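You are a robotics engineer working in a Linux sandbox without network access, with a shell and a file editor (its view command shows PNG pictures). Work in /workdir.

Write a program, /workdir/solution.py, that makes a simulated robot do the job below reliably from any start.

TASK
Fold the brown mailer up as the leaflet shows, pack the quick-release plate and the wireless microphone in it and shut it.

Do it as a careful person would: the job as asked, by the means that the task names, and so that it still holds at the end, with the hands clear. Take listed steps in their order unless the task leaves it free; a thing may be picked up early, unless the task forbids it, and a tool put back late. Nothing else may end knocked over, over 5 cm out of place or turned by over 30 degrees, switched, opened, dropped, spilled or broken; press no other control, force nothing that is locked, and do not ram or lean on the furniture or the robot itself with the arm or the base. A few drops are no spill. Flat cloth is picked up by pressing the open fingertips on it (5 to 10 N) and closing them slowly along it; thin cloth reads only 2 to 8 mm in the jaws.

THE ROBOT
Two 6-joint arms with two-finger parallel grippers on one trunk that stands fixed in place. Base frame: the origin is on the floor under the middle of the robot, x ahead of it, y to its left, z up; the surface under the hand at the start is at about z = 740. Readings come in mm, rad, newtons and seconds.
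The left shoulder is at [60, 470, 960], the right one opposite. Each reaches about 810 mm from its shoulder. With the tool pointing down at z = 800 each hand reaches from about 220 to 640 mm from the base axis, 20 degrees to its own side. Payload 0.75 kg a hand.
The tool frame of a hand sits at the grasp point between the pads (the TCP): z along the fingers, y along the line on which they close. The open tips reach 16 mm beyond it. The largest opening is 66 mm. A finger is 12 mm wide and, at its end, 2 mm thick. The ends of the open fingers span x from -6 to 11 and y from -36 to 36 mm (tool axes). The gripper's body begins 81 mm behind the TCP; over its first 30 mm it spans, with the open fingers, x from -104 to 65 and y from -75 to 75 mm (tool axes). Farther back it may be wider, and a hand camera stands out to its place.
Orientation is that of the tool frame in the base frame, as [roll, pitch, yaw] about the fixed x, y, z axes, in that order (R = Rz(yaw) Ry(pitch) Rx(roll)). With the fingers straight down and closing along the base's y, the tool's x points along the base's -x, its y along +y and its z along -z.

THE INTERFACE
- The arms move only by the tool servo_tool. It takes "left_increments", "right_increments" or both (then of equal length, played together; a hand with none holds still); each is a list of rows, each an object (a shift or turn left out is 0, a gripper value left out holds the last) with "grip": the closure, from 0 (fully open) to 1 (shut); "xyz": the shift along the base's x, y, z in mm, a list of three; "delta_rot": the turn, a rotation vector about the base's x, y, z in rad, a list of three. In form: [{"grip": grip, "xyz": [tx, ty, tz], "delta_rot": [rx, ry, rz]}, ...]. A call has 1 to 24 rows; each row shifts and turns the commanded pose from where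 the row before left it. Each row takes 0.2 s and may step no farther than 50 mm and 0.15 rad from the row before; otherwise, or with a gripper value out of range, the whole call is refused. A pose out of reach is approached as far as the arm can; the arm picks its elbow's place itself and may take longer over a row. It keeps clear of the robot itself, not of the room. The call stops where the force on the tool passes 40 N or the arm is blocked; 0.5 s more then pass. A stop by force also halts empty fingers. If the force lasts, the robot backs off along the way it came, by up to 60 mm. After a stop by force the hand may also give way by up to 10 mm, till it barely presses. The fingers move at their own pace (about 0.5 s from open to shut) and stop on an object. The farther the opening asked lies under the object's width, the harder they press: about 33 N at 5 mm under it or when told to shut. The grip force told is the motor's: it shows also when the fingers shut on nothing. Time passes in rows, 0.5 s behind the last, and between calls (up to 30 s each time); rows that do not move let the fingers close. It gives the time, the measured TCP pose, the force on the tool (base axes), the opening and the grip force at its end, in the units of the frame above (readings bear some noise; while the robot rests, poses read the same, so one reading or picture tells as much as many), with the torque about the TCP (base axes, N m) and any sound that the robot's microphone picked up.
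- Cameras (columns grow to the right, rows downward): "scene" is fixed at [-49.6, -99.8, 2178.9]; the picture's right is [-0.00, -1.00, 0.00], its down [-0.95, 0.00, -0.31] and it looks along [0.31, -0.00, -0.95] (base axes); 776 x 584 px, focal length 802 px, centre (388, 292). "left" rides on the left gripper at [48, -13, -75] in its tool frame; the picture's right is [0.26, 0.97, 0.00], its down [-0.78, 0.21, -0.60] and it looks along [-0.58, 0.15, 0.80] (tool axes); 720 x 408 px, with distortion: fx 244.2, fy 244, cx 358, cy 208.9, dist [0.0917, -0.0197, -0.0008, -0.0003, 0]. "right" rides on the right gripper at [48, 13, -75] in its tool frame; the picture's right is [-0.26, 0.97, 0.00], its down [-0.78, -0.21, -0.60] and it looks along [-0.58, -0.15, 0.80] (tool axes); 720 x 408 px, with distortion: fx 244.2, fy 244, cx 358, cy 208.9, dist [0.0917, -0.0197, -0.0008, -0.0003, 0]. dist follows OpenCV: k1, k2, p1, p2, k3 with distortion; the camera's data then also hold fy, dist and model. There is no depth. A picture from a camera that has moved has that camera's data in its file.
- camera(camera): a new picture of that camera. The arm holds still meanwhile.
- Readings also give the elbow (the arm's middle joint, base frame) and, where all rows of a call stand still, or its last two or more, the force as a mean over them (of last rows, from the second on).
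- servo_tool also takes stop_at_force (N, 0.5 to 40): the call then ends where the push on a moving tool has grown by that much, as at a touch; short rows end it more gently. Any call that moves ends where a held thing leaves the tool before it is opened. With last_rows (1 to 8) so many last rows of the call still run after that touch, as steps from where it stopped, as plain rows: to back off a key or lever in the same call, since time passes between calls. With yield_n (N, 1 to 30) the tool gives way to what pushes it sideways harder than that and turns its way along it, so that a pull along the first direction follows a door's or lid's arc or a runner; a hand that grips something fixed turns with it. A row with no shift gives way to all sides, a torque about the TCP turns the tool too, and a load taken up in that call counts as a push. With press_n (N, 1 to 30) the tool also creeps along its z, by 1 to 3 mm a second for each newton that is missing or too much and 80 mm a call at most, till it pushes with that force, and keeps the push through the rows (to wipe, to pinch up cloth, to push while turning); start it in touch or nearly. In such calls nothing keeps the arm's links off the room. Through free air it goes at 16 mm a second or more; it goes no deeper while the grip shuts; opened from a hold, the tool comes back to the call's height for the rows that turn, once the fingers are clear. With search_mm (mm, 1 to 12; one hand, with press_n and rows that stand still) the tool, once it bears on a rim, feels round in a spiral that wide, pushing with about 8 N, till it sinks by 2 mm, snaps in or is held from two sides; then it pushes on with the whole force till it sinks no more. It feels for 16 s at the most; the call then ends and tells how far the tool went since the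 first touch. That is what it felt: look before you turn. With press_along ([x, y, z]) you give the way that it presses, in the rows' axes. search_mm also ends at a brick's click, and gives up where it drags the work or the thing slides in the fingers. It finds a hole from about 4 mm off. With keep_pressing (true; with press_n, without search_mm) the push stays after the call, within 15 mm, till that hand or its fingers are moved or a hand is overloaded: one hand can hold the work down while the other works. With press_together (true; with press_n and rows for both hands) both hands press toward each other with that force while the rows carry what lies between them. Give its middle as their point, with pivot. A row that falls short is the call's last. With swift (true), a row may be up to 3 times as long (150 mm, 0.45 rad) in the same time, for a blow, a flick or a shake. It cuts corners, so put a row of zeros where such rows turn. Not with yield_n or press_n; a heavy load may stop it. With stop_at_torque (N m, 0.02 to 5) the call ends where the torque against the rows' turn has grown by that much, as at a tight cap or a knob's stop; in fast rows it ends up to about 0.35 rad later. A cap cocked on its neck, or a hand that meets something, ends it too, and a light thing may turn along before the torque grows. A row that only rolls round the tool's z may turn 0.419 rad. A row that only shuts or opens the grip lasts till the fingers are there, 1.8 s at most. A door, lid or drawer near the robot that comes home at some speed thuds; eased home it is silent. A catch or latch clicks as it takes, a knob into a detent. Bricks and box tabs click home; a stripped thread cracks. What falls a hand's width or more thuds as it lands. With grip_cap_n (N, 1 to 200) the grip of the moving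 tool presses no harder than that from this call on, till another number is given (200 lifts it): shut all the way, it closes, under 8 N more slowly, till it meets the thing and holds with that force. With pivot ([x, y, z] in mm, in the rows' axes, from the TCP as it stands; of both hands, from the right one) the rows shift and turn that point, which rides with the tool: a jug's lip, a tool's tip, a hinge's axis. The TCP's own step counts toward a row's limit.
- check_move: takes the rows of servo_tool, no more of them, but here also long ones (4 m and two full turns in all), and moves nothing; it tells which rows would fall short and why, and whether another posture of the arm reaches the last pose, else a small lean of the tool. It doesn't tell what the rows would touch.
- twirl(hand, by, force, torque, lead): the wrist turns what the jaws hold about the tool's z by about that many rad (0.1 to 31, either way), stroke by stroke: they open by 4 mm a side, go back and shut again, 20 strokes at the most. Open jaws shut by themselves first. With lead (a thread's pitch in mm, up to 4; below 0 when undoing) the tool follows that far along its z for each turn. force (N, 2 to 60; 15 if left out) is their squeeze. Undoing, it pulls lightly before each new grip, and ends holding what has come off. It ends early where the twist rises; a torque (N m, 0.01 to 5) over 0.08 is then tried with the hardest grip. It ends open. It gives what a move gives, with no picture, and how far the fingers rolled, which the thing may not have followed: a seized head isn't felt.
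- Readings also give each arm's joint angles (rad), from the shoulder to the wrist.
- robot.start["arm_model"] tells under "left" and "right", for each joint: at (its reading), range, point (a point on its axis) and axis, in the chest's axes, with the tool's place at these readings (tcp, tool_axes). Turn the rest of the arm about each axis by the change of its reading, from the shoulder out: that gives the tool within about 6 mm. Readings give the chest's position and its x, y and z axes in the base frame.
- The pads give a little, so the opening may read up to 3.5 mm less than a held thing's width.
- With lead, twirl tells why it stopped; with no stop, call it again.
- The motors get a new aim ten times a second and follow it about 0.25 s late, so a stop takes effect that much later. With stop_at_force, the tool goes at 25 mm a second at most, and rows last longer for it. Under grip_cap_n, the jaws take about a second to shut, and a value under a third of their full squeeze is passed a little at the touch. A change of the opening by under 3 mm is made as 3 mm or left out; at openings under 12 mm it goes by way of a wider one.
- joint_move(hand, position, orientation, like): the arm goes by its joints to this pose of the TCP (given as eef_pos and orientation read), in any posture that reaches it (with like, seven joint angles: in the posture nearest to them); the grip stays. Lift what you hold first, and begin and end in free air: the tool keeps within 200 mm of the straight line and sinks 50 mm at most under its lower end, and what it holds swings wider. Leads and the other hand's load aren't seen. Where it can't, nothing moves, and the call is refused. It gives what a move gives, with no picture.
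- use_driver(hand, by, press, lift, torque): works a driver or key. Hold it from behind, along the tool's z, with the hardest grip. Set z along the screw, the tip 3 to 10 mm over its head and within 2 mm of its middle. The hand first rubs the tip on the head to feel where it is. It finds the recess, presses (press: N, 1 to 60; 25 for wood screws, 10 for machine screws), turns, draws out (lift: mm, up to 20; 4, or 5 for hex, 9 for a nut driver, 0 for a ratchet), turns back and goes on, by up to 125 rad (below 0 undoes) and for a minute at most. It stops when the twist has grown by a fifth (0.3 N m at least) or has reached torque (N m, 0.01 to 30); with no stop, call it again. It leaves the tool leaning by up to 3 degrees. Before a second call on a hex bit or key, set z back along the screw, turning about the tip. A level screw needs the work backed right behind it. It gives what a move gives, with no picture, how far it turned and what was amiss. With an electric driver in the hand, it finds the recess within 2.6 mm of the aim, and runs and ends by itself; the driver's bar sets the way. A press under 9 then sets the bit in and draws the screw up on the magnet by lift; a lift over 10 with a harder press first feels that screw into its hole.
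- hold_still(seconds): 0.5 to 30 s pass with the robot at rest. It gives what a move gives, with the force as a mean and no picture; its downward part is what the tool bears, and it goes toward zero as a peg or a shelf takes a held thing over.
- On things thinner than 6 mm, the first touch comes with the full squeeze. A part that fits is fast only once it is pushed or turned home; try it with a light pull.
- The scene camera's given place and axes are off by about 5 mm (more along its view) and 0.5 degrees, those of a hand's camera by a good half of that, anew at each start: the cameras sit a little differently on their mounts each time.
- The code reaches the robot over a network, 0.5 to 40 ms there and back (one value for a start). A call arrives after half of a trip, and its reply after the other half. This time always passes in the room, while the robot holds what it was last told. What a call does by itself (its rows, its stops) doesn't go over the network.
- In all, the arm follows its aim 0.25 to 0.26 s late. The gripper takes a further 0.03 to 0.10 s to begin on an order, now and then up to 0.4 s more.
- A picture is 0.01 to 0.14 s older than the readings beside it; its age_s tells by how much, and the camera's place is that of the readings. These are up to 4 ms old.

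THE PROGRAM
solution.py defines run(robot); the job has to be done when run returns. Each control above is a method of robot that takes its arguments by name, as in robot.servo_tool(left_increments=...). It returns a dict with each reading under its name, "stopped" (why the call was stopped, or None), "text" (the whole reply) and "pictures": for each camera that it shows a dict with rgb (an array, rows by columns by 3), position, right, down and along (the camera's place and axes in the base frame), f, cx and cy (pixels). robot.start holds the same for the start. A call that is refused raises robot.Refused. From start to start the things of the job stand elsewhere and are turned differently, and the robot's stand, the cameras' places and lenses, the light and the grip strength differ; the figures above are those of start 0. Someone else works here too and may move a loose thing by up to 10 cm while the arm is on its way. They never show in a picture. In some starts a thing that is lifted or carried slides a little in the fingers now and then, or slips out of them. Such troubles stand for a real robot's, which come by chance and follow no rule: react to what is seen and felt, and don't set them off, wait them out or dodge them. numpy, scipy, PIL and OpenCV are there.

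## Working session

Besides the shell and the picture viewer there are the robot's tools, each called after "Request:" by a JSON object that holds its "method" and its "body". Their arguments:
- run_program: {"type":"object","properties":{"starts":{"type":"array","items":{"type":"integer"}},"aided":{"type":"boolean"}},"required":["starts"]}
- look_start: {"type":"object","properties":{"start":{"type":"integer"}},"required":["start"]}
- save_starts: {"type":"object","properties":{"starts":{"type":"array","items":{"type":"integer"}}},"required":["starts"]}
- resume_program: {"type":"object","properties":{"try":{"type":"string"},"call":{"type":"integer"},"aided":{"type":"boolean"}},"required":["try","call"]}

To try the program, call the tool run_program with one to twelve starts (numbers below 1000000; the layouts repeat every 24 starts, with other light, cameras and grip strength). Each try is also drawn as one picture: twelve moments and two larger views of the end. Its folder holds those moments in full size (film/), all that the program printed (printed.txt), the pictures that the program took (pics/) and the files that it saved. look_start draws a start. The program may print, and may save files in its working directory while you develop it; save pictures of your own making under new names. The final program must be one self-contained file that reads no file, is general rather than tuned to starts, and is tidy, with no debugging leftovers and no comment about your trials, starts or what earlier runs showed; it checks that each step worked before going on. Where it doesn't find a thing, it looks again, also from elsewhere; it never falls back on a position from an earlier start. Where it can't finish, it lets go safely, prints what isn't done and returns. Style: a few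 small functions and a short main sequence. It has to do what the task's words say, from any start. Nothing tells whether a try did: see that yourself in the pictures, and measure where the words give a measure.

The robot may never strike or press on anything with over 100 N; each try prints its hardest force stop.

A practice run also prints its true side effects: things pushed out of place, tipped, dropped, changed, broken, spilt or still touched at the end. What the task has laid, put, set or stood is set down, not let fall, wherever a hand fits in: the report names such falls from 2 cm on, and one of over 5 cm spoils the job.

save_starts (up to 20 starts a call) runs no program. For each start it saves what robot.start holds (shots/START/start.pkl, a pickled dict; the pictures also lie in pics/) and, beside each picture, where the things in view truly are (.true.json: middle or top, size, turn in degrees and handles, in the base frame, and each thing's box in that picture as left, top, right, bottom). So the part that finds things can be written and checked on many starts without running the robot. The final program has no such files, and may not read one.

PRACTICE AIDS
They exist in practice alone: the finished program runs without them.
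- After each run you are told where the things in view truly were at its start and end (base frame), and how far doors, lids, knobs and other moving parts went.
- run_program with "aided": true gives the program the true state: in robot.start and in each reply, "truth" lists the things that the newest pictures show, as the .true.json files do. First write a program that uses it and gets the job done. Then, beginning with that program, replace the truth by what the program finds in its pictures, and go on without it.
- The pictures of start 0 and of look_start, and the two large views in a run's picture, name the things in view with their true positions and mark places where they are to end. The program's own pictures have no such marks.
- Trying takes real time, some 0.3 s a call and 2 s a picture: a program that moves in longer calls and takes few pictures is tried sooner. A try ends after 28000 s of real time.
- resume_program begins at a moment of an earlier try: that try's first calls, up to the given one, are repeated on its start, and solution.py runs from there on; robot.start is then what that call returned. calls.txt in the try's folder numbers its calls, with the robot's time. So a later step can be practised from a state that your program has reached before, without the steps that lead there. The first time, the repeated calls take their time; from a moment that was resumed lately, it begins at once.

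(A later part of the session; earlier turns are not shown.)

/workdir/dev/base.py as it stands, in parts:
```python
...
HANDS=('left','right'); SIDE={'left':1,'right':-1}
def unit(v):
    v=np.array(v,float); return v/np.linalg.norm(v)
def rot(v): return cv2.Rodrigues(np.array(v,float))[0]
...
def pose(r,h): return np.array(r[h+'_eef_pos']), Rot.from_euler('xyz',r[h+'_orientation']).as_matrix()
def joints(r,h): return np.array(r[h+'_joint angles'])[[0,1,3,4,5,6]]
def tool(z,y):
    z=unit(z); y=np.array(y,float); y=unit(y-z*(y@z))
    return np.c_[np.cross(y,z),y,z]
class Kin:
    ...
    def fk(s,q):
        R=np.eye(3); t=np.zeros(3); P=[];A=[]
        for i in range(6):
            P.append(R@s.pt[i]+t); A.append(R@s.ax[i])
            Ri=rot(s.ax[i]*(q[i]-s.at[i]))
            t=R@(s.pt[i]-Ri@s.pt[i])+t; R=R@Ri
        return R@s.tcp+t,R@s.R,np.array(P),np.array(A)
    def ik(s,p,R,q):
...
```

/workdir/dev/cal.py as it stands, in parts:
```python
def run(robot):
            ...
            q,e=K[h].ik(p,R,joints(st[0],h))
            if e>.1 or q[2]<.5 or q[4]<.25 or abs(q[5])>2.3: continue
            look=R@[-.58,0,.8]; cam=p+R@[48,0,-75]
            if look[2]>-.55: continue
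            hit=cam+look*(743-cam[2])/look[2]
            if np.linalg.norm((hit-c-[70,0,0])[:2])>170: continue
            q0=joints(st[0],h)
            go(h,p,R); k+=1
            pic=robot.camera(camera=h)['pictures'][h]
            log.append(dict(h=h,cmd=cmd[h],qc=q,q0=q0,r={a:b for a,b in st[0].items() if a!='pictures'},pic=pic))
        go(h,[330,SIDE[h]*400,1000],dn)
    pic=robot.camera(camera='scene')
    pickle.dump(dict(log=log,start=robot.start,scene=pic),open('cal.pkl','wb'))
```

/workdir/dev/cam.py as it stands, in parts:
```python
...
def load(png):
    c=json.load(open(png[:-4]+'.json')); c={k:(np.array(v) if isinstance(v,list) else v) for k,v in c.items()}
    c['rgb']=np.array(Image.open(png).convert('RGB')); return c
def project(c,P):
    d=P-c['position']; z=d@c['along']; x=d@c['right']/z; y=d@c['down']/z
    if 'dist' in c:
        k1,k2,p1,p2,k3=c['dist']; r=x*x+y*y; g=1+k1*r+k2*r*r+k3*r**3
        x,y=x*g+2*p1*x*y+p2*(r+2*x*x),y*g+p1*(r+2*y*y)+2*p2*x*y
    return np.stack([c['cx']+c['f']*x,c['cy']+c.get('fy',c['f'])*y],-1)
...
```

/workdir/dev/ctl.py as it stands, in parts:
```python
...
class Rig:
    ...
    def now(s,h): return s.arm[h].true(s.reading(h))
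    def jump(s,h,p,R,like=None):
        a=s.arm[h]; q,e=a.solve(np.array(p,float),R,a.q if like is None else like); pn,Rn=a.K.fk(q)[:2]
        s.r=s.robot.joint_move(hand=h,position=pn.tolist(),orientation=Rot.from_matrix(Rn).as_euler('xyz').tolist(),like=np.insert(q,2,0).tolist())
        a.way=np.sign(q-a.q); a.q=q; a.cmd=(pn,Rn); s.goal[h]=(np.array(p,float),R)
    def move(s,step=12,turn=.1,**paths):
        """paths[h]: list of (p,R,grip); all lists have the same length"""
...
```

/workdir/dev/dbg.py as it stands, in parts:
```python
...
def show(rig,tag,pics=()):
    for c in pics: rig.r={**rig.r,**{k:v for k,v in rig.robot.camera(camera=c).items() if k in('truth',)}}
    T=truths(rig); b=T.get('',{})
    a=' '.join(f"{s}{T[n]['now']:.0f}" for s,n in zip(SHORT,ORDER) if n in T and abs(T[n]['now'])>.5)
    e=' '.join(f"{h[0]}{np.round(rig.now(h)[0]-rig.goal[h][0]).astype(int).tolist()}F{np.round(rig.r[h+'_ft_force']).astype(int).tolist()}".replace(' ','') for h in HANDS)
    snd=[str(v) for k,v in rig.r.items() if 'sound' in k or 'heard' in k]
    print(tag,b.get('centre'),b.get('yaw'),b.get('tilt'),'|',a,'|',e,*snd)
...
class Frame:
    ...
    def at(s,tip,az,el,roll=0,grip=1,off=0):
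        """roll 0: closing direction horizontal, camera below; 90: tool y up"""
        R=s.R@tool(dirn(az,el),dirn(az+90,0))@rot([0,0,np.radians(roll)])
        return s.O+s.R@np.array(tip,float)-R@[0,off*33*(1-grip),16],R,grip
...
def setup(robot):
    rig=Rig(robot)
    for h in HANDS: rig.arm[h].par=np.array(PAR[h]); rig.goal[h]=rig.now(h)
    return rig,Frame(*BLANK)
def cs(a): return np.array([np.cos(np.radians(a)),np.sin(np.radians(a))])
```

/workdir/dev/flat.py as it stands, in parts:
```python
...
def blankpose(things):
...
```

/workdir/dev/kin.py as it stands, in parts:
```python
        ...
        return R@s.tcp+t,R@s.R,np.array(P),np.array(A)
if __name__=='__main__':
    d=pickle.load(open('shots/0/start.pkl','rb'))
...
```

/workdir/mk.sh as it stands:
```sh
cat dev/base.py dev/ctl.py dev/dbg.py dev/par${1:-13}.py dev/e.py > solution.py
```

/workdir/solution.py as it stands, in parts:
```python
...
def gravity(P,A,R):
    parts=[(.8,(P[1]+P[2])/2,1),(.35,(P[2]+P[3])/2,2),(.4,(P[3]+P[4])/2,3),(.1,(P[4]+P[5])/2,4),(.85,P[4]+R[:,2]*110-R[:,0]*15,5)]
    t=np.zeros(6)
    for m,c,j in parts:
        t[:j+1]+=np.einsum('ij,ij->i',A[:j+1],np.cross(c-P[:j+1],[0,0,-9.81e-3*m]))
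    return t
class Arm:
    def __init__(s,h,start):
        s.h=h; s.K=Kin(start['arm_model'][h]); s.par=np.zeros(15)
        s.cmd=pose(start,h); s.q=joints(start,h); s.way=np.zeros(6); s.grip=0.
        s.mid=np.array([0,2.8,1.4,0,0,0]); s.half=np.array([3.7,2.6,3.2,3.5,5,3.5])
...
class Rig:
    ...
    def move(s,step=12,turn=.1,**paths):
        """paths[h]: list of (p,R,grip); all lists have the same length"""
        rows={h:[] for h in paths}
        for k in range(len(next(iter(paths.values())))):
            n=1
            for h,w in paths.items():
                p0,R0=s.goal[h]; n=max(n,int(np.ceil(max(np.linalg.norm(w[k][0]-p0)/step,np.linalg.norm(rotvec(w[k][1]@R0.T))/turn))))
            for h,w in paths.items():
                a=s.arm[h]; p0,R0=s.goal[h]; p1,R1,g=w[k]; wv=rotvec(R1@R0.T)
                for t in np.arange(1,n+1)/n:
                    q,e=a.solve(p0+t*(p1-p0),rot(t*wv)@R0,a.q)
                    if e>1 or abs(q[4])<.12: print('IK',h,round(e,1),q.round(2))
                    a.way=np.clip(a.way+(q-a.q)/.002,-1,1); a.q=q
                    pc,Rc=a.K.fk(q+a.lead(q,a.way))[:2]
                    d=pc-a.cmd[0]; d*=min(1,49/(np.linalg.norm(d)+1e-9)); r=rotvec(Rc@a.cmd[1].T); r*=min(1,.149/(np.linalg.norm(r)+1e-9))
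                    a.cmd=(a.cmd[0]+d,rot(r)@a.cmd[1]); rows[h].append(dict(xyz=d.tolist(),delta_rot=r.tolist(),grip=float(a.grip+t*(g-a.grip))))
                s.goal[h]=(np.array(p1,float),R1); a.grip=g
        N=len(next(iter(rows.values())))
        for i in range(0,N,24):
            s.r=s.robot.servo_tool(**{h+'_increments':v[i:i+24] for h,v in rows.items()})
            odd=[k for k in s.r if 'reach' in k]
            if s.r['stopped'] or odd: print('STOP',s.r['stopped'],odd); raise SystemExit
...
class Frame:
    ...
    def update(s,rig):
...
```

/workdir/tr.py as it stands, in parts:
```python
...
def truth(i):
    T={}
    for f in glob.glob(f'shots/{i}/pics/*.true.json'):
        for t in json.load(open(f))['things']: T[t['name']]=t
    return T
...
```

```bash
cd /workdir && ls runs/005_start13; cat t5.py | head -30; cat > dev/e.py <<'E'
def run(robot):
    rig,F=setup(robot); dz={h:0 for h in HANDS}
    def both(u,z,el=88,g=1,v=0): return dict(left=F.at([-u,v,z+dz['left']],0,el,-90,g,1),right=F.at([u,v,z+dz['right']],180,el,90,g,-1))
    def go(pts,**k):
        P=[both(*p) for p in pts]; rig.move(left=[p['left'] for p in P],right=[p['right'] for p in P],**k)
    for h in HANDS: rig.jump(h,*both(240,120)[h][:2])
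    go([(237,30)],step=20)
    go([(237,-3)]); show(rig,'down',['scene'])
    for h in HANDS: dz[h]=(rig.now(h)[0]-rig.goal[h][0])[2]-3
    print(dz)
    go([(237,-1),(224,-.5)],step=4); show(rig,'in')
    def arc(th,r,el=88,g=1,h=168): return (*(np.array([h,1.5])+r*cs(th)),el,g)
    go([arc(t,55,88-t*.4) for t in (5,12,20,30)],step=8); show(rig,30)
    go([arc(t,55,88-t*.4) for t in (40,50,60)],step=8); show(rig,60)
    go([arc(t,55,88-t*.4) for t in (70,80,90)],step=8); show(rig,90,['scene'])
    go([(175,75,50),(245,75,50)]); show(rig,'off')
    for i in range(2): rig.r=robot.hold_still(seconds=5); show(rig,'wait')
    go([(240,8,50,1)]); show(rig,'low',['scene'])
    for top in (120,150,175):
        go([arc(t,45,50+max(0,t-90)*.3,1) for t in np.linspace(8,top,10)]); show(rig,top)
        go([arc(t,45,50+max(0,t-90)*.3,1) for t in np.linspace(top,20,10)]); show(rig,'back')
    for i in range(2): rig.r=robot.hold_still(seconds=8); show(rig,'wait')
    show(rig,'end',['scene','right'])
E
sh mk.sh
```

```text
calls.txt
film
film.png
log.pkl
pics
printed.txt
solution.py
import sys; sys.path.insert(0,'dev')
from base import *
from scipy.optimize import least_squares
np.set_printoptions(suppress=True,linewidth=200)
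S=pickle.load(open('S.pkl','rb'))
for h in HANDS:
  for j in range(6):
    def sim(x):
        r=[];q=None
        for s in S[h]:
            if s['tag']=='jm' or q is None: q=s['q'][j]; continue
            g=s['g'][j]-[0,8,3.8,0,.2,0][j]; c=x[0]+x[2]*g; w=abs(x[1]+x[3]*g)
            for p in s['path']: q=np.clip(q,p[j]+(c-w)/1000,p[j]+(c+w)/1000)
            if abs(s['q'][4])>.45 or j in(0,1,2,4): r.append((q-s['q'][j])*1000)
            q=s['q'][j]
        return np.r_[r,x[2:]*.3]
    f=least_squares(sim,[0,8,0,0],loss='soft_l1',f_scale=2); 
    print(h,j,f.x.round(1),'res',np.percentile(abs(f.fun),[50,90,100]).round(1),'g',np.percentile([s['g'][j] for s in S[h]],[0,100]).round(1))
for h in HANDS:
    for i,s in enumerate(S[h]):
        e=(s['q']-s['qc'])*1000
        if abs(e[[0,1,2,4]]-[0,20,5,0]).max()>28 or s['tag']=='jm': print(h,i,s['tag'],e.round(),s['q'].round(2),s['e'].round(1),s['F'])
D=pickle.load(open('runs/005_start13/log.pkl','rb'))
print([(i,l[3]['stopped'],l[3]['text'][:150]) for i,l in enumerate(D['log']) if not l[3]['text'].startswith('time') or l[3]['stopped']][:6])
print(set(k for l in D['log'] for k in l[3]))
```

Request:
{"method": "run_program", "body": {"starts": [13], "aided": true}}

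```text
start 13: the program ran to its end; ended at 67 s after 25 calls; force stops 0; side effects: none; picture: runs/014_start13/film.png
truly, at the start (base frame, mm): brown mailer middle [287.0, -17.0, 741.0], turned -85.0 degrees; quick-release plate middle [507.0, 217.0, 748.0], turned 1.0 degrees; brown mailer inside top [291.0, -17.0, 743.0], turned -85.0 degrees; wireless microphone middle [451.0, -298.0, 749.0], turned 132.0 degrees; brown mailer left back ear middle [367.0, 113.0, 741.0], turned to 0.0 degrees (shut 90.0, open 0.0); brown mailer left lid wing middle [461.0, 110.0, 741.0], turned to 0.0 degrees (shut 90.0, open 0.0); brown mailer left wall top middle [272.0, 147.0, 741.0], turned to 0.0 degrees (shut 90.0, open 0.0); brown mailer left inner wall middle [269.0, 181.0, 741.0], turned to 0.0 degrees (shut 90.0, open 0.0); brown mailer left outer wall middle [275.0, 112.0, 741.0], turned to 0.0 degrees (shut 90.0, open 0.0); brown mailer back wall middle [380.0, -9.0, 741.0], turned to -0.0 degrees (shut 90.0, open 0.0); brown mailer lid middle [470.0, 0.0, 741.0], turned to -0.0 degrees (shut 90.0, open 0.0); brown mailer left front ear middle [184.0, 97.0, 741.0], turned to -0.0 degrees (shut 90.0, open 0.0); brown mailer tuck flap middle [558.0, 7.0, 741.0], turned to -0.0 degrees (shut 90.0, open 0.0); brown mailer right inner wall middle [305.0, -215.0, 741.0], turned to 0.0 degrees (shut 90.0, open 0.0); brown mailer right wall top middle [302.0, -181.0, 741.0], turned to 0.0 degrees (shut 90.0, open 0.0); brown mailer right outer wall middle [298.0, -147.0, 741.0], turned to 0.0 degrees (shut 90.0, open 0.0)
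truly, at the end (base frame, mm): brown mailer middle [299.0, -12.0, 741.0], turned -80.0 degrees; quick-release plate middle [513.0, 247.0, 748.0], turned -11.0 degrees; brown mailer inside top [303.0, -11.0, 743.0], turned -80.0 degrees; wireless microphone middle [451.0, -298.0, 749.0], turned 132.0 degrees; brown mailer left inner wall middle [271.0, 153.0, 774.0], turned to 83.5 degrees (shut 90.0, open 0.0); brown mailer left wall top middle [271.0, 150.0, 742.0], turned to 8.6 degrees (shut 90.0, open 0.0); brown mailer right inner wall middle [327.0, -177.0, 774.0], turned to 82.0 degrees (shut 90.0, open 0.0); brown mailer right wall top middle [327.0, -174.0, 742.0], turned to 9.6 degrees (shut 90.0, open 0.0); brown mailer left outer wall middle [277.0, 116.0, 741.0], turned to -0.0 degrees (shut 90.0, open 0.0); brown mailer right outer wall middle [321.0, -140.0, 742.0], turned to 0.1 degrees (shut 90.0, open 0.0); brown mailer right front ear middle [229.0, -148.0, 742.0], turned to 1.0 degrees (shut 90.0, open 0.0); brown mailer left back ear middle [369.0, 124.0, 742.0], turned to 1.1 degrees (shut 90.0, open 0.0); brown mailer left front ear middle [188.0, 93.0, 742.0], turned to 0.8 degrees (shut 90.0, open 0.0); brown mailer right back ear middle [410.0, -117.0, 742.0], turned to 1.1 degrees (shut 90.0, open 0.0); brown mailer left lid wing middle [463.0, 128.0, 742.0], turned to 0.8 degrees (shut 90.0, open 0.0); brown mailer front wall middle [208.0, -28.0, 742.0], turned to 0.3 degrees (shut 90.0, open 0.0)
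truly, parts that move: brown mailer left back ear turns from 90 (shut) to 0 (open) degrees: 0 at the start, 0 to 1.3 on the way, 1.1 at the end; brown mailer left lid wing turns from 90 (shut) to 0 (open) degrees: 0 at the start, 0 to 0.8 on the way, 0.8 at the end; brown mailer left wall top turns from 90 (shut) to 0 (open) degrees: 0 at the start, 0 to 23.8 on the way, 8.6 at the end; brown mailer left inner wall turns from 90 (shut) to 0 (open) degrees: 0 at the start, 0 to 154.2 on the way, 83.5 at the end; brown mailer left outer wall turns from 90 (shut) to 0 (open) degrees: 0 at the start, -0.1 to 8.6 on the way, -0 at the end; brown mailer back wall turns from 90 (shut) to 0 (open) degrees: -0 at the start, -0.3 to -0 on the way, -0 at the end; brown mailer lid turns from 90 (shut) to 0 (open) degrees: -0 at the start, -0 to -0 on the way, -0 at the end; brown mailer left front ear turns from 90 (shut) to 0 (open) degrees: -0 at the start, -0 to 0.8 on the way, 0.8 at the end
down [287.0, -17.0, 741.0] -85.0 0 |  | l[0,1,4]F[1,2,24] r[0,1,2]F[2,-2,18]
{'left': np.float64(1.2999086949422463), 'right': np.float64(-1.3141716586462735)}
in [287.0, -17.0, 741.0] -85.0 0 |  | l[0,5,0]F[-6,11,4] r[1,-7,0]F[-7,-18,14]
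30 [287.0, -16.0, 741.0] -85.0 0 | lt11 li12 rt12 ri12 | l[-2,7,-5]F[5,1,-4] r[1,-6,-3]F[7,-3,-3]
60 [287.0, -16.0, 742.0] -85.0 0 | lt5 li56 rt7 ri52 | l[-1,1,3]F[3,0,5] r[1,-3,4]F[4,-4,6]
90 [289.0, -18.0, 742.0] -85.0 0 | lt6 li81 ro10 rt12 ri67 | l[1,-1,4]F[0,-1,10] r[0,-2,-2]F[1,0,4]
off [281.0, 44.0, 745.0] -85.0 2 | lbe1 rfe1 lo6 lt6 li60 ro1 ri31 lw1 | l[-1,-1,-1]F[8,-6,-7] r[-2,0,-2]F[7,4,-7]
wait [280.0, 45.0, 745.0] -85.0 2 | lbe1 rfe1 lo6 lt6 li60 ro1 ri31 lw1 | l[-2,0,-1]F[5,-6,-6] r[-3,-1,-2]F[5,3,-6]
wait [280.0, 45.0, 746.0] -85.0 2 | lbe1 rfe1 lo6 lt6 li60 ro1 ri31 lw1 | l[-2,0,-1]F[4,-3,-6] r[-3,-1,-1]F[4,1,-6]
low [288.0, 18.0, 742.0] -83.0 0 | lbe1 rfe1 rbe1 li39 ri31 lw1 | l[-2,1,1]F[-4,4,6] r[-2,-1,0]F[-6,-4,6]
120 [297.0, -8.0, 741.0] -80.0 0 | lbe1 rfe1 rbe1 lo9 lt12 li115 ro5 rt12 ri97 | l[1,2,-1]F[-6,10,5] r[1,-2,0]F[-7,-8,4]
back [297.0, -12.0, 742.0] -81.0 0 | lfe1 lbe1 rfe1 rbe1 lo1 lt1 li58 ro1 rt1 ri48 lw1 | l[1,-1,1]F[2,-4,4] r[0,-1,-1]F[3,3,3]
150 [299.0, -10.0, 741.0] -80.0 0 | lfe1 lbe1 rfe1 rbe1 lo1 lt8 li147 rt10 ri140 | l[0,0,-1]F[-6,10,4] r[1,-2,-1]F[-7,-10,5]
back [299.0, -8.0, 742.0] -81.0 0 | lfe1 lbe1 rfe1 rbe1 lt1 li75 ro1 rt1 ri71 lw1 | l[2,0,1]F[3,-3,4] r[0,-1,0]F[3,2,4]
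175 [300.0, -12.0, 741.0] -80.0 0 | lfe1 lbe1 rfe1 rbe1 lt24 li154 rt26 ri154 | l[0,1,1]F[-4,10,6] r[0,-1,1]F[-8,-10,7]
back [299.0, -12.0, 741.0] -80.0 0 | lfe1 lbe1 rfe1 rbe1 lt9 li84 rt10 ri82 lw1 | l[1,-1,1]F[3,-4,4] r[1,0,0]F[3,2,4]
wait [299.0, -12.0, 741.0] -80.0 0 | lfe1 lbe1 rfe1 rbe1 lt9 li84 rt10 ri82 lw1 | l[-1,1,-1]F[0,-2,4] r[-1,0,-1]F[0,0,2]
wait [299.0, -12.0, 741.0] -80.0 0 | lfe1 lbe1 rfe1 rbe1 lt9 li84 rt10 ri82 lw1 | l[-1,1,-1]F[0,0,3] r[-2,-1,-2]F[-1,0,4]
end [299.0, -12.0, 741.0] -80.0 0 | lfe1 lbe1 rfe1 rbe1 lt9 li84 rt10 ri82 lw1 | l[-1,1,-1]F[0,0,3] r[-2,-1,-2]F[-1,0,4]
```

```bash
cd /workdir
cat > dev/e.py <<'E'
def look(h,cam,target,up=(0,0,1)):
    s=SIDE[h]; Rc=np.c_[[.26*s,.97,0],[-.78,.21*s,-.6],[-.58,.15*s,.8]]; Rc=Rot.from_matrix(Rc).as_matrix()
    z=unit(np.array(target,float)-cam); x=unit(np.cross(z,up)); R=np.c_[x,np.cross(z,x),z]@Rc.T
    return np.array(cam,float)-R@[48,-13*s,-75],R
def run(robot):
    rig,F=setup(robot); L=[]
    def snap(c): robot.camera(camera=c); L.append((c,{h:rig.now(h) for h in HANDS}))
    rig.jump('right',*look('right',np.array([430,-330,960.]),[680,-410,900])); snap('right')
    Rl=tool([0,0,-1],[0,1,0])
    rig.jump('right',*look('right',np.array([380,-230,930.]),[380,60,980]))
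    rig.jump('left',[380,60,900],Rl); snap('right'); snap('scene')
    rig.move(left=[([380,60,900],Rl,1)]); snap('right'); snap('left')
    rig.move(left=[([380,60,900],rot([0,0,-1.57])@Rl,1)]); snap('right')
    rig.move(left=[([380,60,900],rot([0,0,-1.57])@Rl,0)]); snap('right')
    rig.jump('right',*look('right',np.array([330,-280,880.]),[150,100,780])); snap('right')
    pickle.dump(L,open('L.pkl','wb'))
E
sh mk.sh
python3 - <<'E'
import sys; sys.path.insert(0,'dev')
from base import *
np.set_printoptions(suppress=True,linewidth=200)
S=pickle.load(open('S.pkl','rb')); print(S['left'][3].keys())
D=pickle.load(open('runs/005_start13/log.pkl','rb')); print(D.keys(), len(D['log']), D['log'][3][:3] if 0 else '', D['log'][3][3].keys())
E
```

```text
dict_keys(['tag', 'qc', 'q', 'path', 'g', 'F', 'e'])
dict_keys(['log', 'start']) 231  dict_keys(['stopped', 'text', 'time', 'left_eef_pos', 'left_orientation', 'left_ft_force', 'left_wrist_torque', 'left_width', 'left_finger_force', 'left_joint angles', 'left_elbow', 'right_eef_pos', 'right_orientation', 'right_ft_force', 'right_wrist_torque', 'right_width', 'right_finger_force', 'right_joint angles', 'right_elbow', "left joints allow a turn about the tool's z of", "right joints allow a turn about the tool's z of", 'chest position', 'chest axes'])
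```

Request:
{"method": "run_program", "body": {"starts": [13]}}

```text
start 13: the program crashed; ended at 0 s after 1 calls; force stops 0; side effects: none; picture: runs/015_start13/film.png
truly, at the start (base frame, mm): brown mailer middle [287.0, -17.0, 741.0], turned -85.0 degrees; quick-release plate middle [507.0, 217.0, 748.0], turned 1.0 degrees; brown mailer inside top [291.0, -17.0, 743.0], turned -85.0 degrees; wireless microphone middle [451.0, -298.0, 749.0], turned 132.0 degrees; brown mailer left back ear middle [367.0, 113.0, 741.0], turned to 0.0 degrees (shut 90.0, open 0.0); brown mailer left lid wing middle [461.0, 110.0, 741.0], turned to 0.0 degrees (shut 90.0, open 0.0); brown mailer left wall top middle [272.0, 147.0, 741.0], turned to 0.0 degrees (shut 90.0, open 0.0); brown mailer left inner wall middle [269.0, 181.0, 741.0], turned to 0.0 degrees (shut 90.0, open 0.0); brown mailer left outer wall middle [275.0, 112.0, 741.0], turned to 0.0 degrees (shut 90.0, open 0.0); brown mailer back wall middle [380.0, -9.0, 741.0], turned to -0.0 degrees (shut 90.0, open 0.0); brown mailer lid middle [470.0, 0.0, 741.0], turned to -0.0 degrees (shut 90.0, open 0.0); brown mailer left front ear middle [184.0, 97.0, 741.0], turned to -0.0 degrees (shut 90.0, open 0.0); brown mailer tuck flap middle [558.0, 7.0, 741.0], turned to -0.0 degrees (shut 90.0, open 0.0); brown mailer right inner wall middle [305.0, -215.0, 741.0], turned to 0.0 degrees (shut 90.0, open 0.0); brown mailer right wall top middle [302.0, -181.0, 741.0], turned to 0.0 degrees (shut 90.0, open 0.0); brown mailer right outer wall middle [298.0, -147.0, 741.0], turned to 0.0 degrees (shut 90.0, open 0.0)
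truly, at the end (base frame, mm): brown mailer middle [287.0, -17.0, 741.0], turned -85.0 degrees; quick-release plate middle [507.0, 217.0, 748.0], turned 1.0 degrees; brown mailer inside top [291.0, -17.0, 743.0], turned -85.0 degrees; wireless microphone middle [451.0, -298.0, 749.0], turned 132.0 degrees; brown mailer left back ear middle [367.0, 113.0, 741.0], turned to 0.0 degrees (shut 90.0, open 0.0); brown mailer left lid wing middle [461.0, 110.0, 741.0], turned to 0.0 degrees (shut 90.0, open 0.0); brown mailer left wall top middle [272.0, 147.0, 741.0], turned to 0.0 degrees (shut 90.0, open 0.0); brown mailer left inner wall middle [269.0, 181.0, 741.0], turned to 0.0 degrees (shut 90.0, open 0.0); brown mailer left outer wall middle [275.0, 112.0, 741.0], turned to 0.0 degrees (shut 90.0, open 0.0); brown mailer back wall middle [380.0, -9.0, 741.0], turned to -0.0 degrees (shut 90.0, open 0.0); brown mailer lid middle [470.0, 0.0, 741.0], turned to -0.0 degrees (shut 90.0, open 0.0); brown mailer left front ear middle [184.0, 97.0, 741.0], turned to -0.0 degrees (shut 90.0, open 0.0); brown mailer tuck flap middle [558.0, 7.0, 741.0], turned to -0.0 degrees (shut 90.0, open 0.0); brown mailer right inner wall middle [305.0, -215.0, 741.0], turned to 0.0 degrees (shut 90.0, open 0.0); brown mailer right wall top middle [302.0, -181.0, 741.0], turned to 0.0 degrees (shut 90.0, open 0.0); brown mailer right outer wall middle [298.0, -147.0, 741.0], turned to 0.0 degrees (shut 90.0, open 0.0)
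truly, parts that move: brown mailer left back ear turns from 90 (shut) to 0 (open) degrees: 0 at the start, 0 to 0 on the way, 0 at the end; brown mailer left lid wing turns from 90 (shut) to 0 (open) degrees: 0 at the start, 0 to 0 on the way, 0 at the end; brown mailer left wall top turns from 90 (shut) to 0 (open) degrees: 0 at the start, 0 to 0 on the way, 0 at the end; brown mailer left inner wall turns from 90 (shut) to 0 (open) degrees: 0 at the start, 0 to 0 on the way, 0 at the end; brown mailer left outer wall turns from 90 (shut) to 0 (open) degrees: 0 at the start, 0 to 0 on the way, 0 at the end; brown mailer back wall turns from 90 (shut) to 0 (open) degrees: -0 at the start, -0 to -0 on the way, -0 at the end; brown mailer lid turns from 90 (shut) to 0 (open) degrees: -0 at the start, -0 to -0 on the way, -0 at the end; brown mailer left front ear turns from 90 (shut) to 0 (open) degrees: -0 at the start, -0 to -0 on the way, -0 at the end
Traceback (most recent call last):
  File "solution.py", line 134, in run
    rig.jump('right',*look('right',np.array([430,-330,960.]),[680,-410,900])); snap('right')
    ~~~~~~~~^^^^^^^^^^^^^^^^^^^^^^^^^^^^^^^^^^^^^^^^^^^^^^^^^^^^^^^^^^^^^^^^^
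  File "solution.py", line 67, in jump
    s.r=s.robot.joint_move(hand=h,position=pn.tolist(),orientation=Rot.from_matrix(Rn).as_euler('xyz').tolist(),like=np.insert(q,2,0).tolist())
        ~~~~~~~~~~~~~~~~~~^^^^^^^^^^^^^^^^^^^^^^^^^^^^^^^^^^^^^^^^^^^^^^^^^^^^^^^^^^^^^^^^^^^^^^^^^^^^^^^^^^^^^^^^^^^^^^^^^^^^^^^^^^^^^^^^^^^^^
Refused: it found no way there; nothing moved
```

```bash
cd /workdir && cat > mock.py <<'E'
import sys,pickle,runpy,numpy as np
sys.path.insert(0,'dev')
from base import *
class Mock:
    class Refused(Exception): pass
    def __init__(s,n):
        s.start=pickle.load(open(f'shots/{n}/start.pkl','rb')); s.K={h:Kin(s.start['arm_model'][h]) for h in HANDS}
        s.q={h:joints(s.start,h) for h in HANDS}; s.c={h:pose(s.start,h) for h in HANDS}; s.g={h:0 for h in HANDS}; s.t=0; s.n=0
    def reply(s):
        r=dict(stopped=None,text='',time=s.t,pictures={}); s.n+=1
        for h in HANDS:
            p,R=s.K[h].fk(s.q[h])[:2]
            r.update({h+'_eef_pos':p,h+'_orientation':Rot.from_matrix(R).as_euler('xyz'),h+'_joint angles':np.insert(s.q[h],2,0),h+'_ft_force':np.zeros(3),h+'_width':66*(1-s.g[h])})
        return r
    def joint_move(s,hand,position,orientation,like):
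        s.c[hand]=(np.array(position),Rot.from_euler('xyz',orientation).as_matrix()); s.q[hand],e=s.K[hand].ik(*s.c[hand],np.delete(like,2)); s.t+=2
        print('  jump',hand,s.q[hand].round(2),round(e,1),'wrist',s.K[hand].fk(s.q[hand])[2][4].round()); return s.reply()
    def servo_tool(s,**k):
        for h in HANDS:
            for row in k.get(h+'_increments',[]):
                p,R=s.c[h]; s.c[h]=(p+row.get('xyz',0),rot(row.get('delta_rot',[0,0,0]))@R); s.g[h]=row.get('grip',s.g[h])
                a=s.K[h]; q,e=a.ik(*s.c[h],s.q[h]); g=gravity(*a.fk(q)[2:],s.c[h][1]); s.q[h]=q+np.array([0,2.8*g[1],1.4*g[2],0,0,0])/1000
        s.t+=.5+.2*max(len(v) for n,v in k.items() if 'incr' in n); return s.reply()
    def camera(s,camera): s.n+=1; return dict(pictures={camera:s.start['pictures'][camera]},truth=[])
    def hold_still(s,seconds): s.t+=seconds; return s.reply()
if __name__=='__main__':
    m=Mock(int(sys.argv[1]) if len(sys.argv)>1 else 13); G=runpy.run_path('solution.py'); G['run'].__globals__['show']=lambda *a,**k:None; G['run'](m); print('time',round(m.t),'calls',m.n)
E
python3 - <<'E'
import re
s=open('dev/e.py').read()
s=s.replace("np.array([430,-330,960.]),[680,-410,900])","np.array([520,-400,1100.]),[690,-410,900])")
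s=s.replace("np.array([380,-230,930.]),[380,60,980])","np.array([380,-130,930.]),[380,60,950],(0,0,-1))")
s=s.replace("np.array([330,-280,880.]),[150,100,780])","np.array([330,-200,900.]),[150,100,760],(0,0,-1))")
s=s.replace("rig.jump('left',[380,60,900],Rl)","rig.jump('left',[380,60,880],Rl)").replace("[380,60,900]","[380,60,880]")
open('dev/e.py','w').write(s)
E
sh mk.sh; python3 mock.py; python3 -c "
import pickle;d=pickle.load(open('shots/13/start.pkl','rb'));print(d['arm_model']['right']['range'])"
python3 - <<'E'
import sys; sys.path.insert(0,'dev')
from base import *
np.set_printoptions(suppress=True,linewidth=200)
S=pickle.load(open('S.pkl','rb')); D=pickle.load(open('runs/005_start13/log.pkl','rb'))
for h in HANDS:
    K=Kin(D['start']['arm_model'][h]); Ls=[l[3] for l in D['log']]
    X=[];Y=[];G=[]
    for s in S[h]:
        r=min(Ls,key=lambda r:np.abs(joints(r,h)-s['q']).sum())
        if np.abs(np.array(r[h+'_ft_force'])-s['F']).max()>.6: continue
        p,R,P,A=K.fk(s['q']); J=np.r_[np.cross(A,p-P).T/1000,A.T]
        X.append(s['q']-s['qc']); Y.append(J.T@np.r_[r[h+'_ft_force'],r[h+'_wrist_torque']]); G.append(s['g'])
    X=np.array(X);Y=np.array(Y);G=np.array(G); print(h,len(X))
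    for j in range(6):
        A=np.c_[X[:,j],G[:,j],np.ones(len(X))]; c=np.linalg.lstsq(A,Y[:,j],rcond=None)[0]; print(j,c.round(2),np.std(Y[:,j]).round(2),np.std(A@c-Y[:,j]).round(2))
E
```

```text
  jump right [ 0.26  0.12  2.14  3.05  0.57 -0.71] 0.0 wrist [ 376. -388. 1061.]
  jump right [ 0.67  0.4   1.79  1.4   0.78 -2.17] 0.0 wrist [ 385. -211. 1038.]
  jump left [ 0.91  0.67  1.17 -0.04  1.33  0.89] 0.0 wrist [ 380.   57. 1080.]
[[-3.05433, 3.05433], [-1.81514, 1.22173], [0.0, 0.0], [0.03491, 3.10669], [-3.05433, 3.05433], [-1.8326, 2.19911], [-3.05433, 3.05433]]
left 224
0 [2.88 0.   0.02] 0.7 0.7
1 [44.19  0.12 -1.12] 1.28 1.05
2 [135.02   0.61  -2.89] 2.52 1.88
3 [-0.04  0.23  0.03] 0.32 0.32
4 [-2.14  0.27 -0.08] 1.17 1.16
5 [-0.   -0.07  0.01] 0.05 0.05
right 225
0 [ 0.04  0.   -0.04] 0.72 0.72
1 [40.8  -0.01 -0.24] 1.31 1.1
2 [ 96.77   4.38 -14.6 ] 2.67 2.11
3 [-0.11  0.27  0.01] 0.36 0.36
4 [-3.36  0.03 -0.09] 1.23 1.23
5 [ 0.01  0.07 -0.01] 0.04 0.04Traceback (most recent call last):
  File "/workdir/mock.py", line 27, in <module>
    m=Mock(int(sys.argv[1]) if len(sys.argv)>1 else 13); G=runpy.run_path('solution.py'); G['run'].__globals__['show']=lambda *a,**k:None; G['run'](m); print('time',round(m.t),'calls',m.n)
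                                                                                                                                           ~~~~~~~~^^^
  File "solution.py", line 138, in run
    rig.move(left=[([380,60,880],Rl,1)]); snap('right'); snap('left')
    ~~~~~~~~^^^^^^^^^^^^^^^^^^^^^^^^^^^^
  File "solution.py", line 88, in move
    s.r=s.robot.servo_tool(**{h+'_increments':v[i:i+24] for h,v in rows.items()})
        ~~~~~~~~~~~~~~~~~~^^^^^^^^^^^^^^^^^^^^^^^^^^^^^^^^^^^^^^^^^^^^^^^^^^^^^^^
  File "/workdir/mock.py", line 22, in servo_tool
    a=s.K[h]; q,e=a.ik(*s.c[h],s.q[h]); g=gravity(*a.fk(q)[2:],s.c[h][1]); s.q[h]=q+np.array([0,2.8*g[1],1.4*g[2],0,0,0])/1000
                                          ^^^^^^^
NameError: name 'gravity' is not defined
```

```bash
cd /workdir && sed -i "s/^class Mock:/exec(open('dev\/ctl.py').read().split('class Arm')[0])\nclass Mock:/" mock.py && python3 mock.py
```

```text
  jump right [ 0.26  0.12  2.14  3.05  0.57 -0.71] 0.0 wrist [ 376. -388. 1061.]
  jump right [ 0.67  0.4   1.79  1.4   0.78 -2.17] 0.0 wrist [ 385. -211. 1038.]
  jump left [ 0.91  0.67  1.17 -0.04  1.33  0.89] 0.0 wrist [ 380.   57. 1080.]
  jump right [ 0.72  0.32  1.95  0.7   0.94 -2.09] 0.0 wrist [ 346. -219. 1033.]
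time 13 calls 15
```

Request:
{"method": "run_program", "body": {"starts": [13], "aided": true}}

```text
start 13: the program ran to its end; ended at 16 s after 15 calls; force stops 0; side effects: none; picture: runs/016_start13/film.png
truly, at the start (base frame, mm): brown mailer middle [287.0, -17.0, 741.0], turned -85.0 degrees; quick-release plate middle [507.0, 217.0, 748.0], turned 1.0 degrees; brown mailer inside top [291.0, -17.0, 743.0], turned -85.0 degrees; wireless microphone middle [451.0, -298.0, 749.0], turned 132.0 degrees; brown mailer left back ear middle [367.0, 113.0, 741.0], turned to 0.0 degrees (shut 90.0, open 0.0); brown mailer left lid wing middle [461.0, 110.0, 741.0], turned to 0.0 degrees (shut 90.0, open 0.0); brown mailer left wall top middle [272.0, 147.0, 741.0], turned to 0.0 degrees (shut 90.0, open 0.0); brown mailer left inner wall middle [269.0, 181.0, 741.0], turned to 0.0 degrees (shut 90.0, open 0.0); brown mailer left outer wall middle [275.0, 112.0, 741.0], turned to 0.0 degrees (shut 90.0, open 0.0); brown mailer back wall middle [380.0, -9.0, 741.0], turned to -0.0 degrees (shut 90.0, open 0.0); brown mailer lid middle [470.0, 0.0, 741.0], turned to -0.0 degrees (shut 90.0, open 0.0); brown mailer left front ear middle [184.0, 97.0, 741.0], turned to -0.0 degrees (shut 90.0, open 0.0); brown mailer tuck flap middle [558.0, 7.0, 741.0], turned to -0.0 degrees (shut 90.0, open 0.0); brown mailer right inner wall middle [305.0, -215.0, 741.0], turned to 0.0 degrees (shut 90.0, open 0.0); brown mailer right wall top middle [302.0, -181.0, 741.0], turned to 0.0 degrees (shut 90.0, open 0.0); brown mailer right outer wall middle [298.0, -147.0, 741.0], turned to 0.0 degrees (shut 90.0, open 0.0)
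truly, at the end (base frame, mm): brown mailer middle [287.0, -17.0, 741.0], turned -85.0 degrees; quick-release plate middle [507.0, 217.0, 748.0], turned 1.0 degrees; brown mailer inside top [291.0, -17.0, 743.0], turned -85.0 degrees; wireless microphone middle [451.0, -298.0, 749.0], turned 132.0 degrees; brown mailer right outer wall middle [298.0, -147.0, 741.0], turned to 0.0 degrees (shut 90.0, open 0.0); brown mailer right front ear middle [206.0, -147.0, 741.0], turned to -0.0 degrees (shut 90.0, open 0.0); brown mailer right inner wall middle [305.0, -215.0, 741.0], turned to 0.0 degrees (shut 90.0, open 0.0); brown mailer right back ear middle [389.0, -131.0, 741.0], turned to 0.0 degrees (shut 90.0, open 0.0); brown mailer left back ear middle [367.0, 113.0, 741.0], turned to 0.0 degrees (shut 90.0, open 0.0); brown mailer back wall middle [380.0, -9.0, 741.0], turned to -0.0 degrees (shut 90.0, open 0.0); brown mailer left lid wing middle [461.0, 110.0, 741.0], turned to 0.0 degrees (shut 90.0, open 0.0); brown mailer lid middle [470.0, 0.0, 741.0], turned to -0.0 degrees (shut 90.0, open 0.0); brown mailer front wall middle [194.0, -25.0, 741.0], turned to 0.0 degrees (shut 90.0, open 0.0); brown mailer left outer wall middle [275.0, 112.0, 741.0], turned to 0.0 degrees (shut 90.0, open 0.0); brown mailer left wall top middle [272.0, 147.0, 741.0], turned to 0.0 degrees (shut 90.0, open 0.0); brown mailer left inner wall middle [269.0, 181.0, 741.0], turned to 0.0 degrees (shut 90.0, open 0.0)
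truly, parts that move: brown mailer left back ear turns from 90 (shut) to 0 (open) degrees: 0 at the start, 0 to 0 on the way, 0 at the end; brown mailer left lid wing turns from 90 (shut) to 0 (open) degrees: 0 at the start, 0 to 0 on the way, 0 at the end; brown mailer left wall top turns from 90 (shut) to 0 (open) degrees: 0 at the start, 0 to 0 on the way, 0 at the end; brown mailer left inner wall turns from 90 (shut) to 0 (open) degrees: 0 at the start, 0 to 0 on the way, 0 at the end; brown mailer left outer wall turns from 90 (shut) to 0 (open) degrees: 0 at the start, 0 to 0 on the way, 0 at the end; brown mailer back wall turns from 90 (shut) to 0 (open) degrees: -0 at the start, -0 to -0 on the way, -0 at the end; brown mailer lid turns from 90 (shut) to 0 (open) degrees: -0 at the start, -0 to -0 on the way, -0 at the end; brown mailer left front ear turns from 90 (shut) to 0 (open) degrees: -0 at the start, -0 to -0 on the way, -0 at the end
```

```bash
cd /workdir && ls runs/016_start13/pics/*.png | xargs -n1 basename | tr '\n' ' '; python3 - <<'E'
import glob,cv2,numpy as np
f=[x for x in sorted(glob.glob('runs/016_start13/pics/*right.png')) if '000' not in x]
I=[cv2.imread(x) for x in f]
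cv2.imwrite('v/a.png',np.vstack([np.hstack(I[0:2]),np.hstack(I[2:4]),np.hstack(I[4:6])]))
E
```

```text
000_left.png 000_right.png 000_scene.png 002_right.png 006_right.png 007_scene.png 009_right.png 010_left.png 013_right.png 015_right.png 017_right.png 
```

View /workdir/v/a.png

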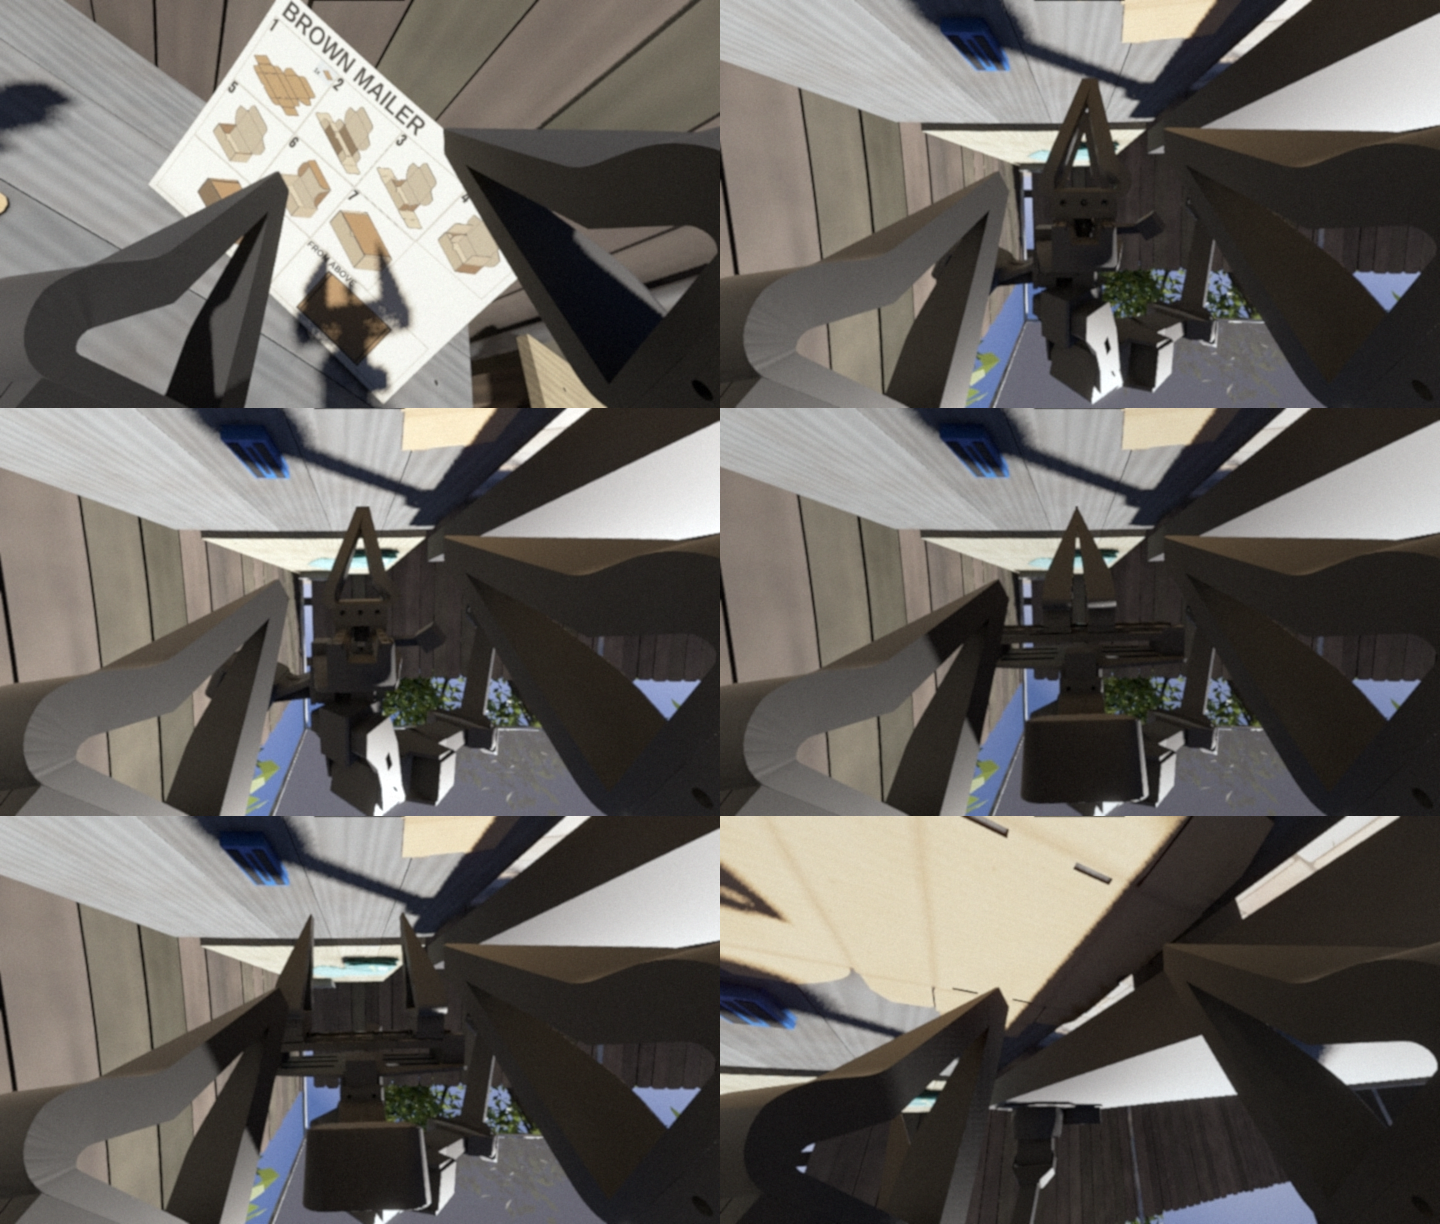

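```bash
cd /workdir && python3 - <<'E'
import sys; sys.path.insert(0,'dev')
from base import *; from cam import *
import glob
L=pickle.load(open('runs/016_start13/L.pkl','rb'))
f=[x for x in sorted(glob.glob('runs/016_start13/pics/*.png')) if '000_' not in x]
out=[]
for k,ax in ((3,0),(5,1),(6,1)):
    c=load(f[k]); P=L[k][1]; pr,Rr=P['right']; pl,Rl=P['left']
    Rc=Rot.from_matrix(np.c_[[-.26,.97,0],[-.78,-.21,-.6],[-.58,-.15,.8]]).as_matrix()
    c['position']=pr+Rr@[45.3,11,-76.3]; c['right'],c['down'],c['along']=(Rr@Rc).T
    a,z=np.meshgrid(np.arange(-130,130,.5),np.arange(-230,30,.5))
    im=cv2.remap(c['rgb'],*project(c,pl+a[...,None]*Rl[:,ax]+z[...,None]*Rl[:,2]).astype(np.float32).transpose(2,0,1),cv2.INTER_CUBIC)
    im=(255*(im/255.)**.45).astype(np.uint8)
    for t in range(-120,130,20): im[::4,(t+130)*2]=(255,0,0) if t==0 else (255,255,0)
    for t in range(-224,30,20): im[(t+230)*2,::4]=(255,0,0) if t==16 else (255,255,0)
    out.append(im)
cv2.imwrite('v/a.png',np.hstack(out)[...,::-1])
E
```

```text
(no output)
```

View /workdir/v/a.png

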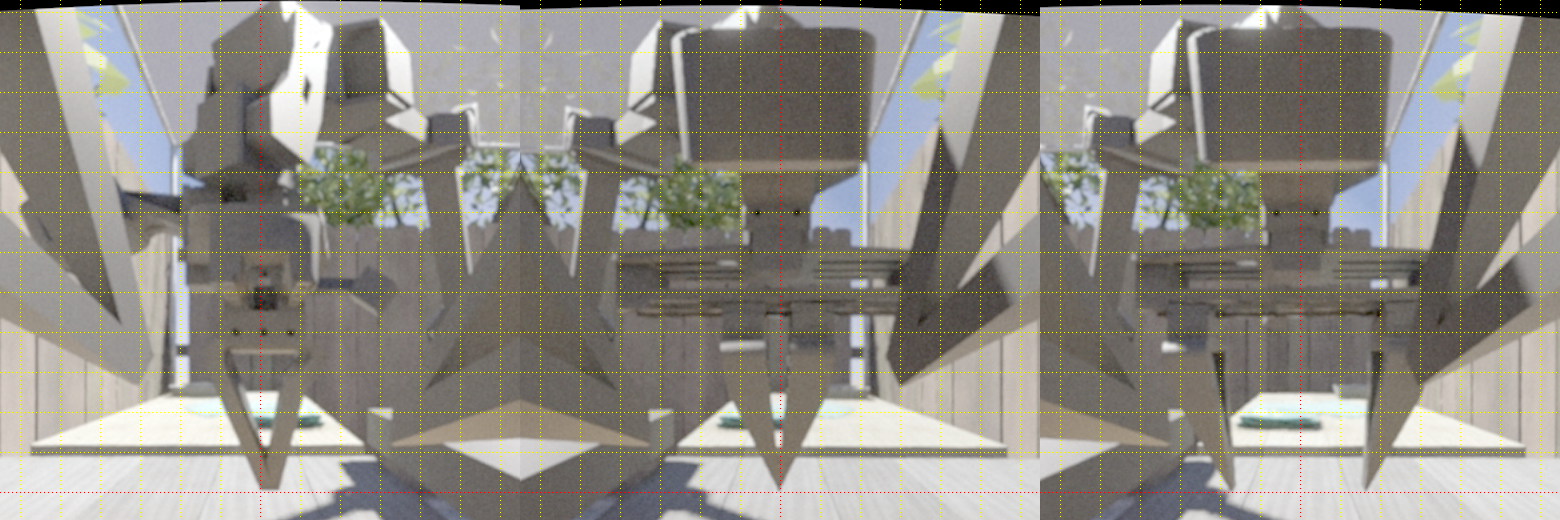

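```bash
cd /workdir
cat > maps.py <<'E'
import sys; sys.path.insert(0,'dev')
from base import *; from cam import *; from flat import *; from tr import truth
out=[]
for i in range(24):
    c=load(f'shots/{i}/pics/000_scene.png'); s=.24
    y,x=np.meshgrid(np.arange(800,-800,-1/s),np.arange(950,50,-1/s))
    im=cv2.remap(c['rgb'],*project(c,np.stack([x,y,0*x+740],-1)).astype(np.float32).transpose(2,0,1),cv2.INTER_AREA)
    px=lambda P:np.round(np.c_[(800-P[:,1])*s,(950-P[:,0])*s]).astype(np.int32)
    T=truth(i); cx,cy,a=blankpose(T.values()); R=rot([0,0,a])[:2,:2]
    cv2.polylines(im,[px(OUT@R.T+[cx,cy])],True,(255,0,0))
    for n,col in(('quick-release plate',(0,255,255)),('wireless microphone',(0,255,0))):
        if n in T:
            t=T[n]; cv2.polylines(im,[px(np.array([[1,1],[1,-1],[-1,-1],[-1,1]])*t['size'][:2]/2@rot([0,0,np.radians(t['yaw'])])[:2,:2].T+t['centre'][:2])],True,col)
    cv2.putText(im,str(i),(4,16),0,.6,(255,255,0),2); out.append(im)
cv2.imwrite('v/a.png',np.vstack([np.hstack(out[i:i+4]) for i in range(0,24,4)])[...,::-1])
E
python3 maps.py
```

```text
(no output)
```

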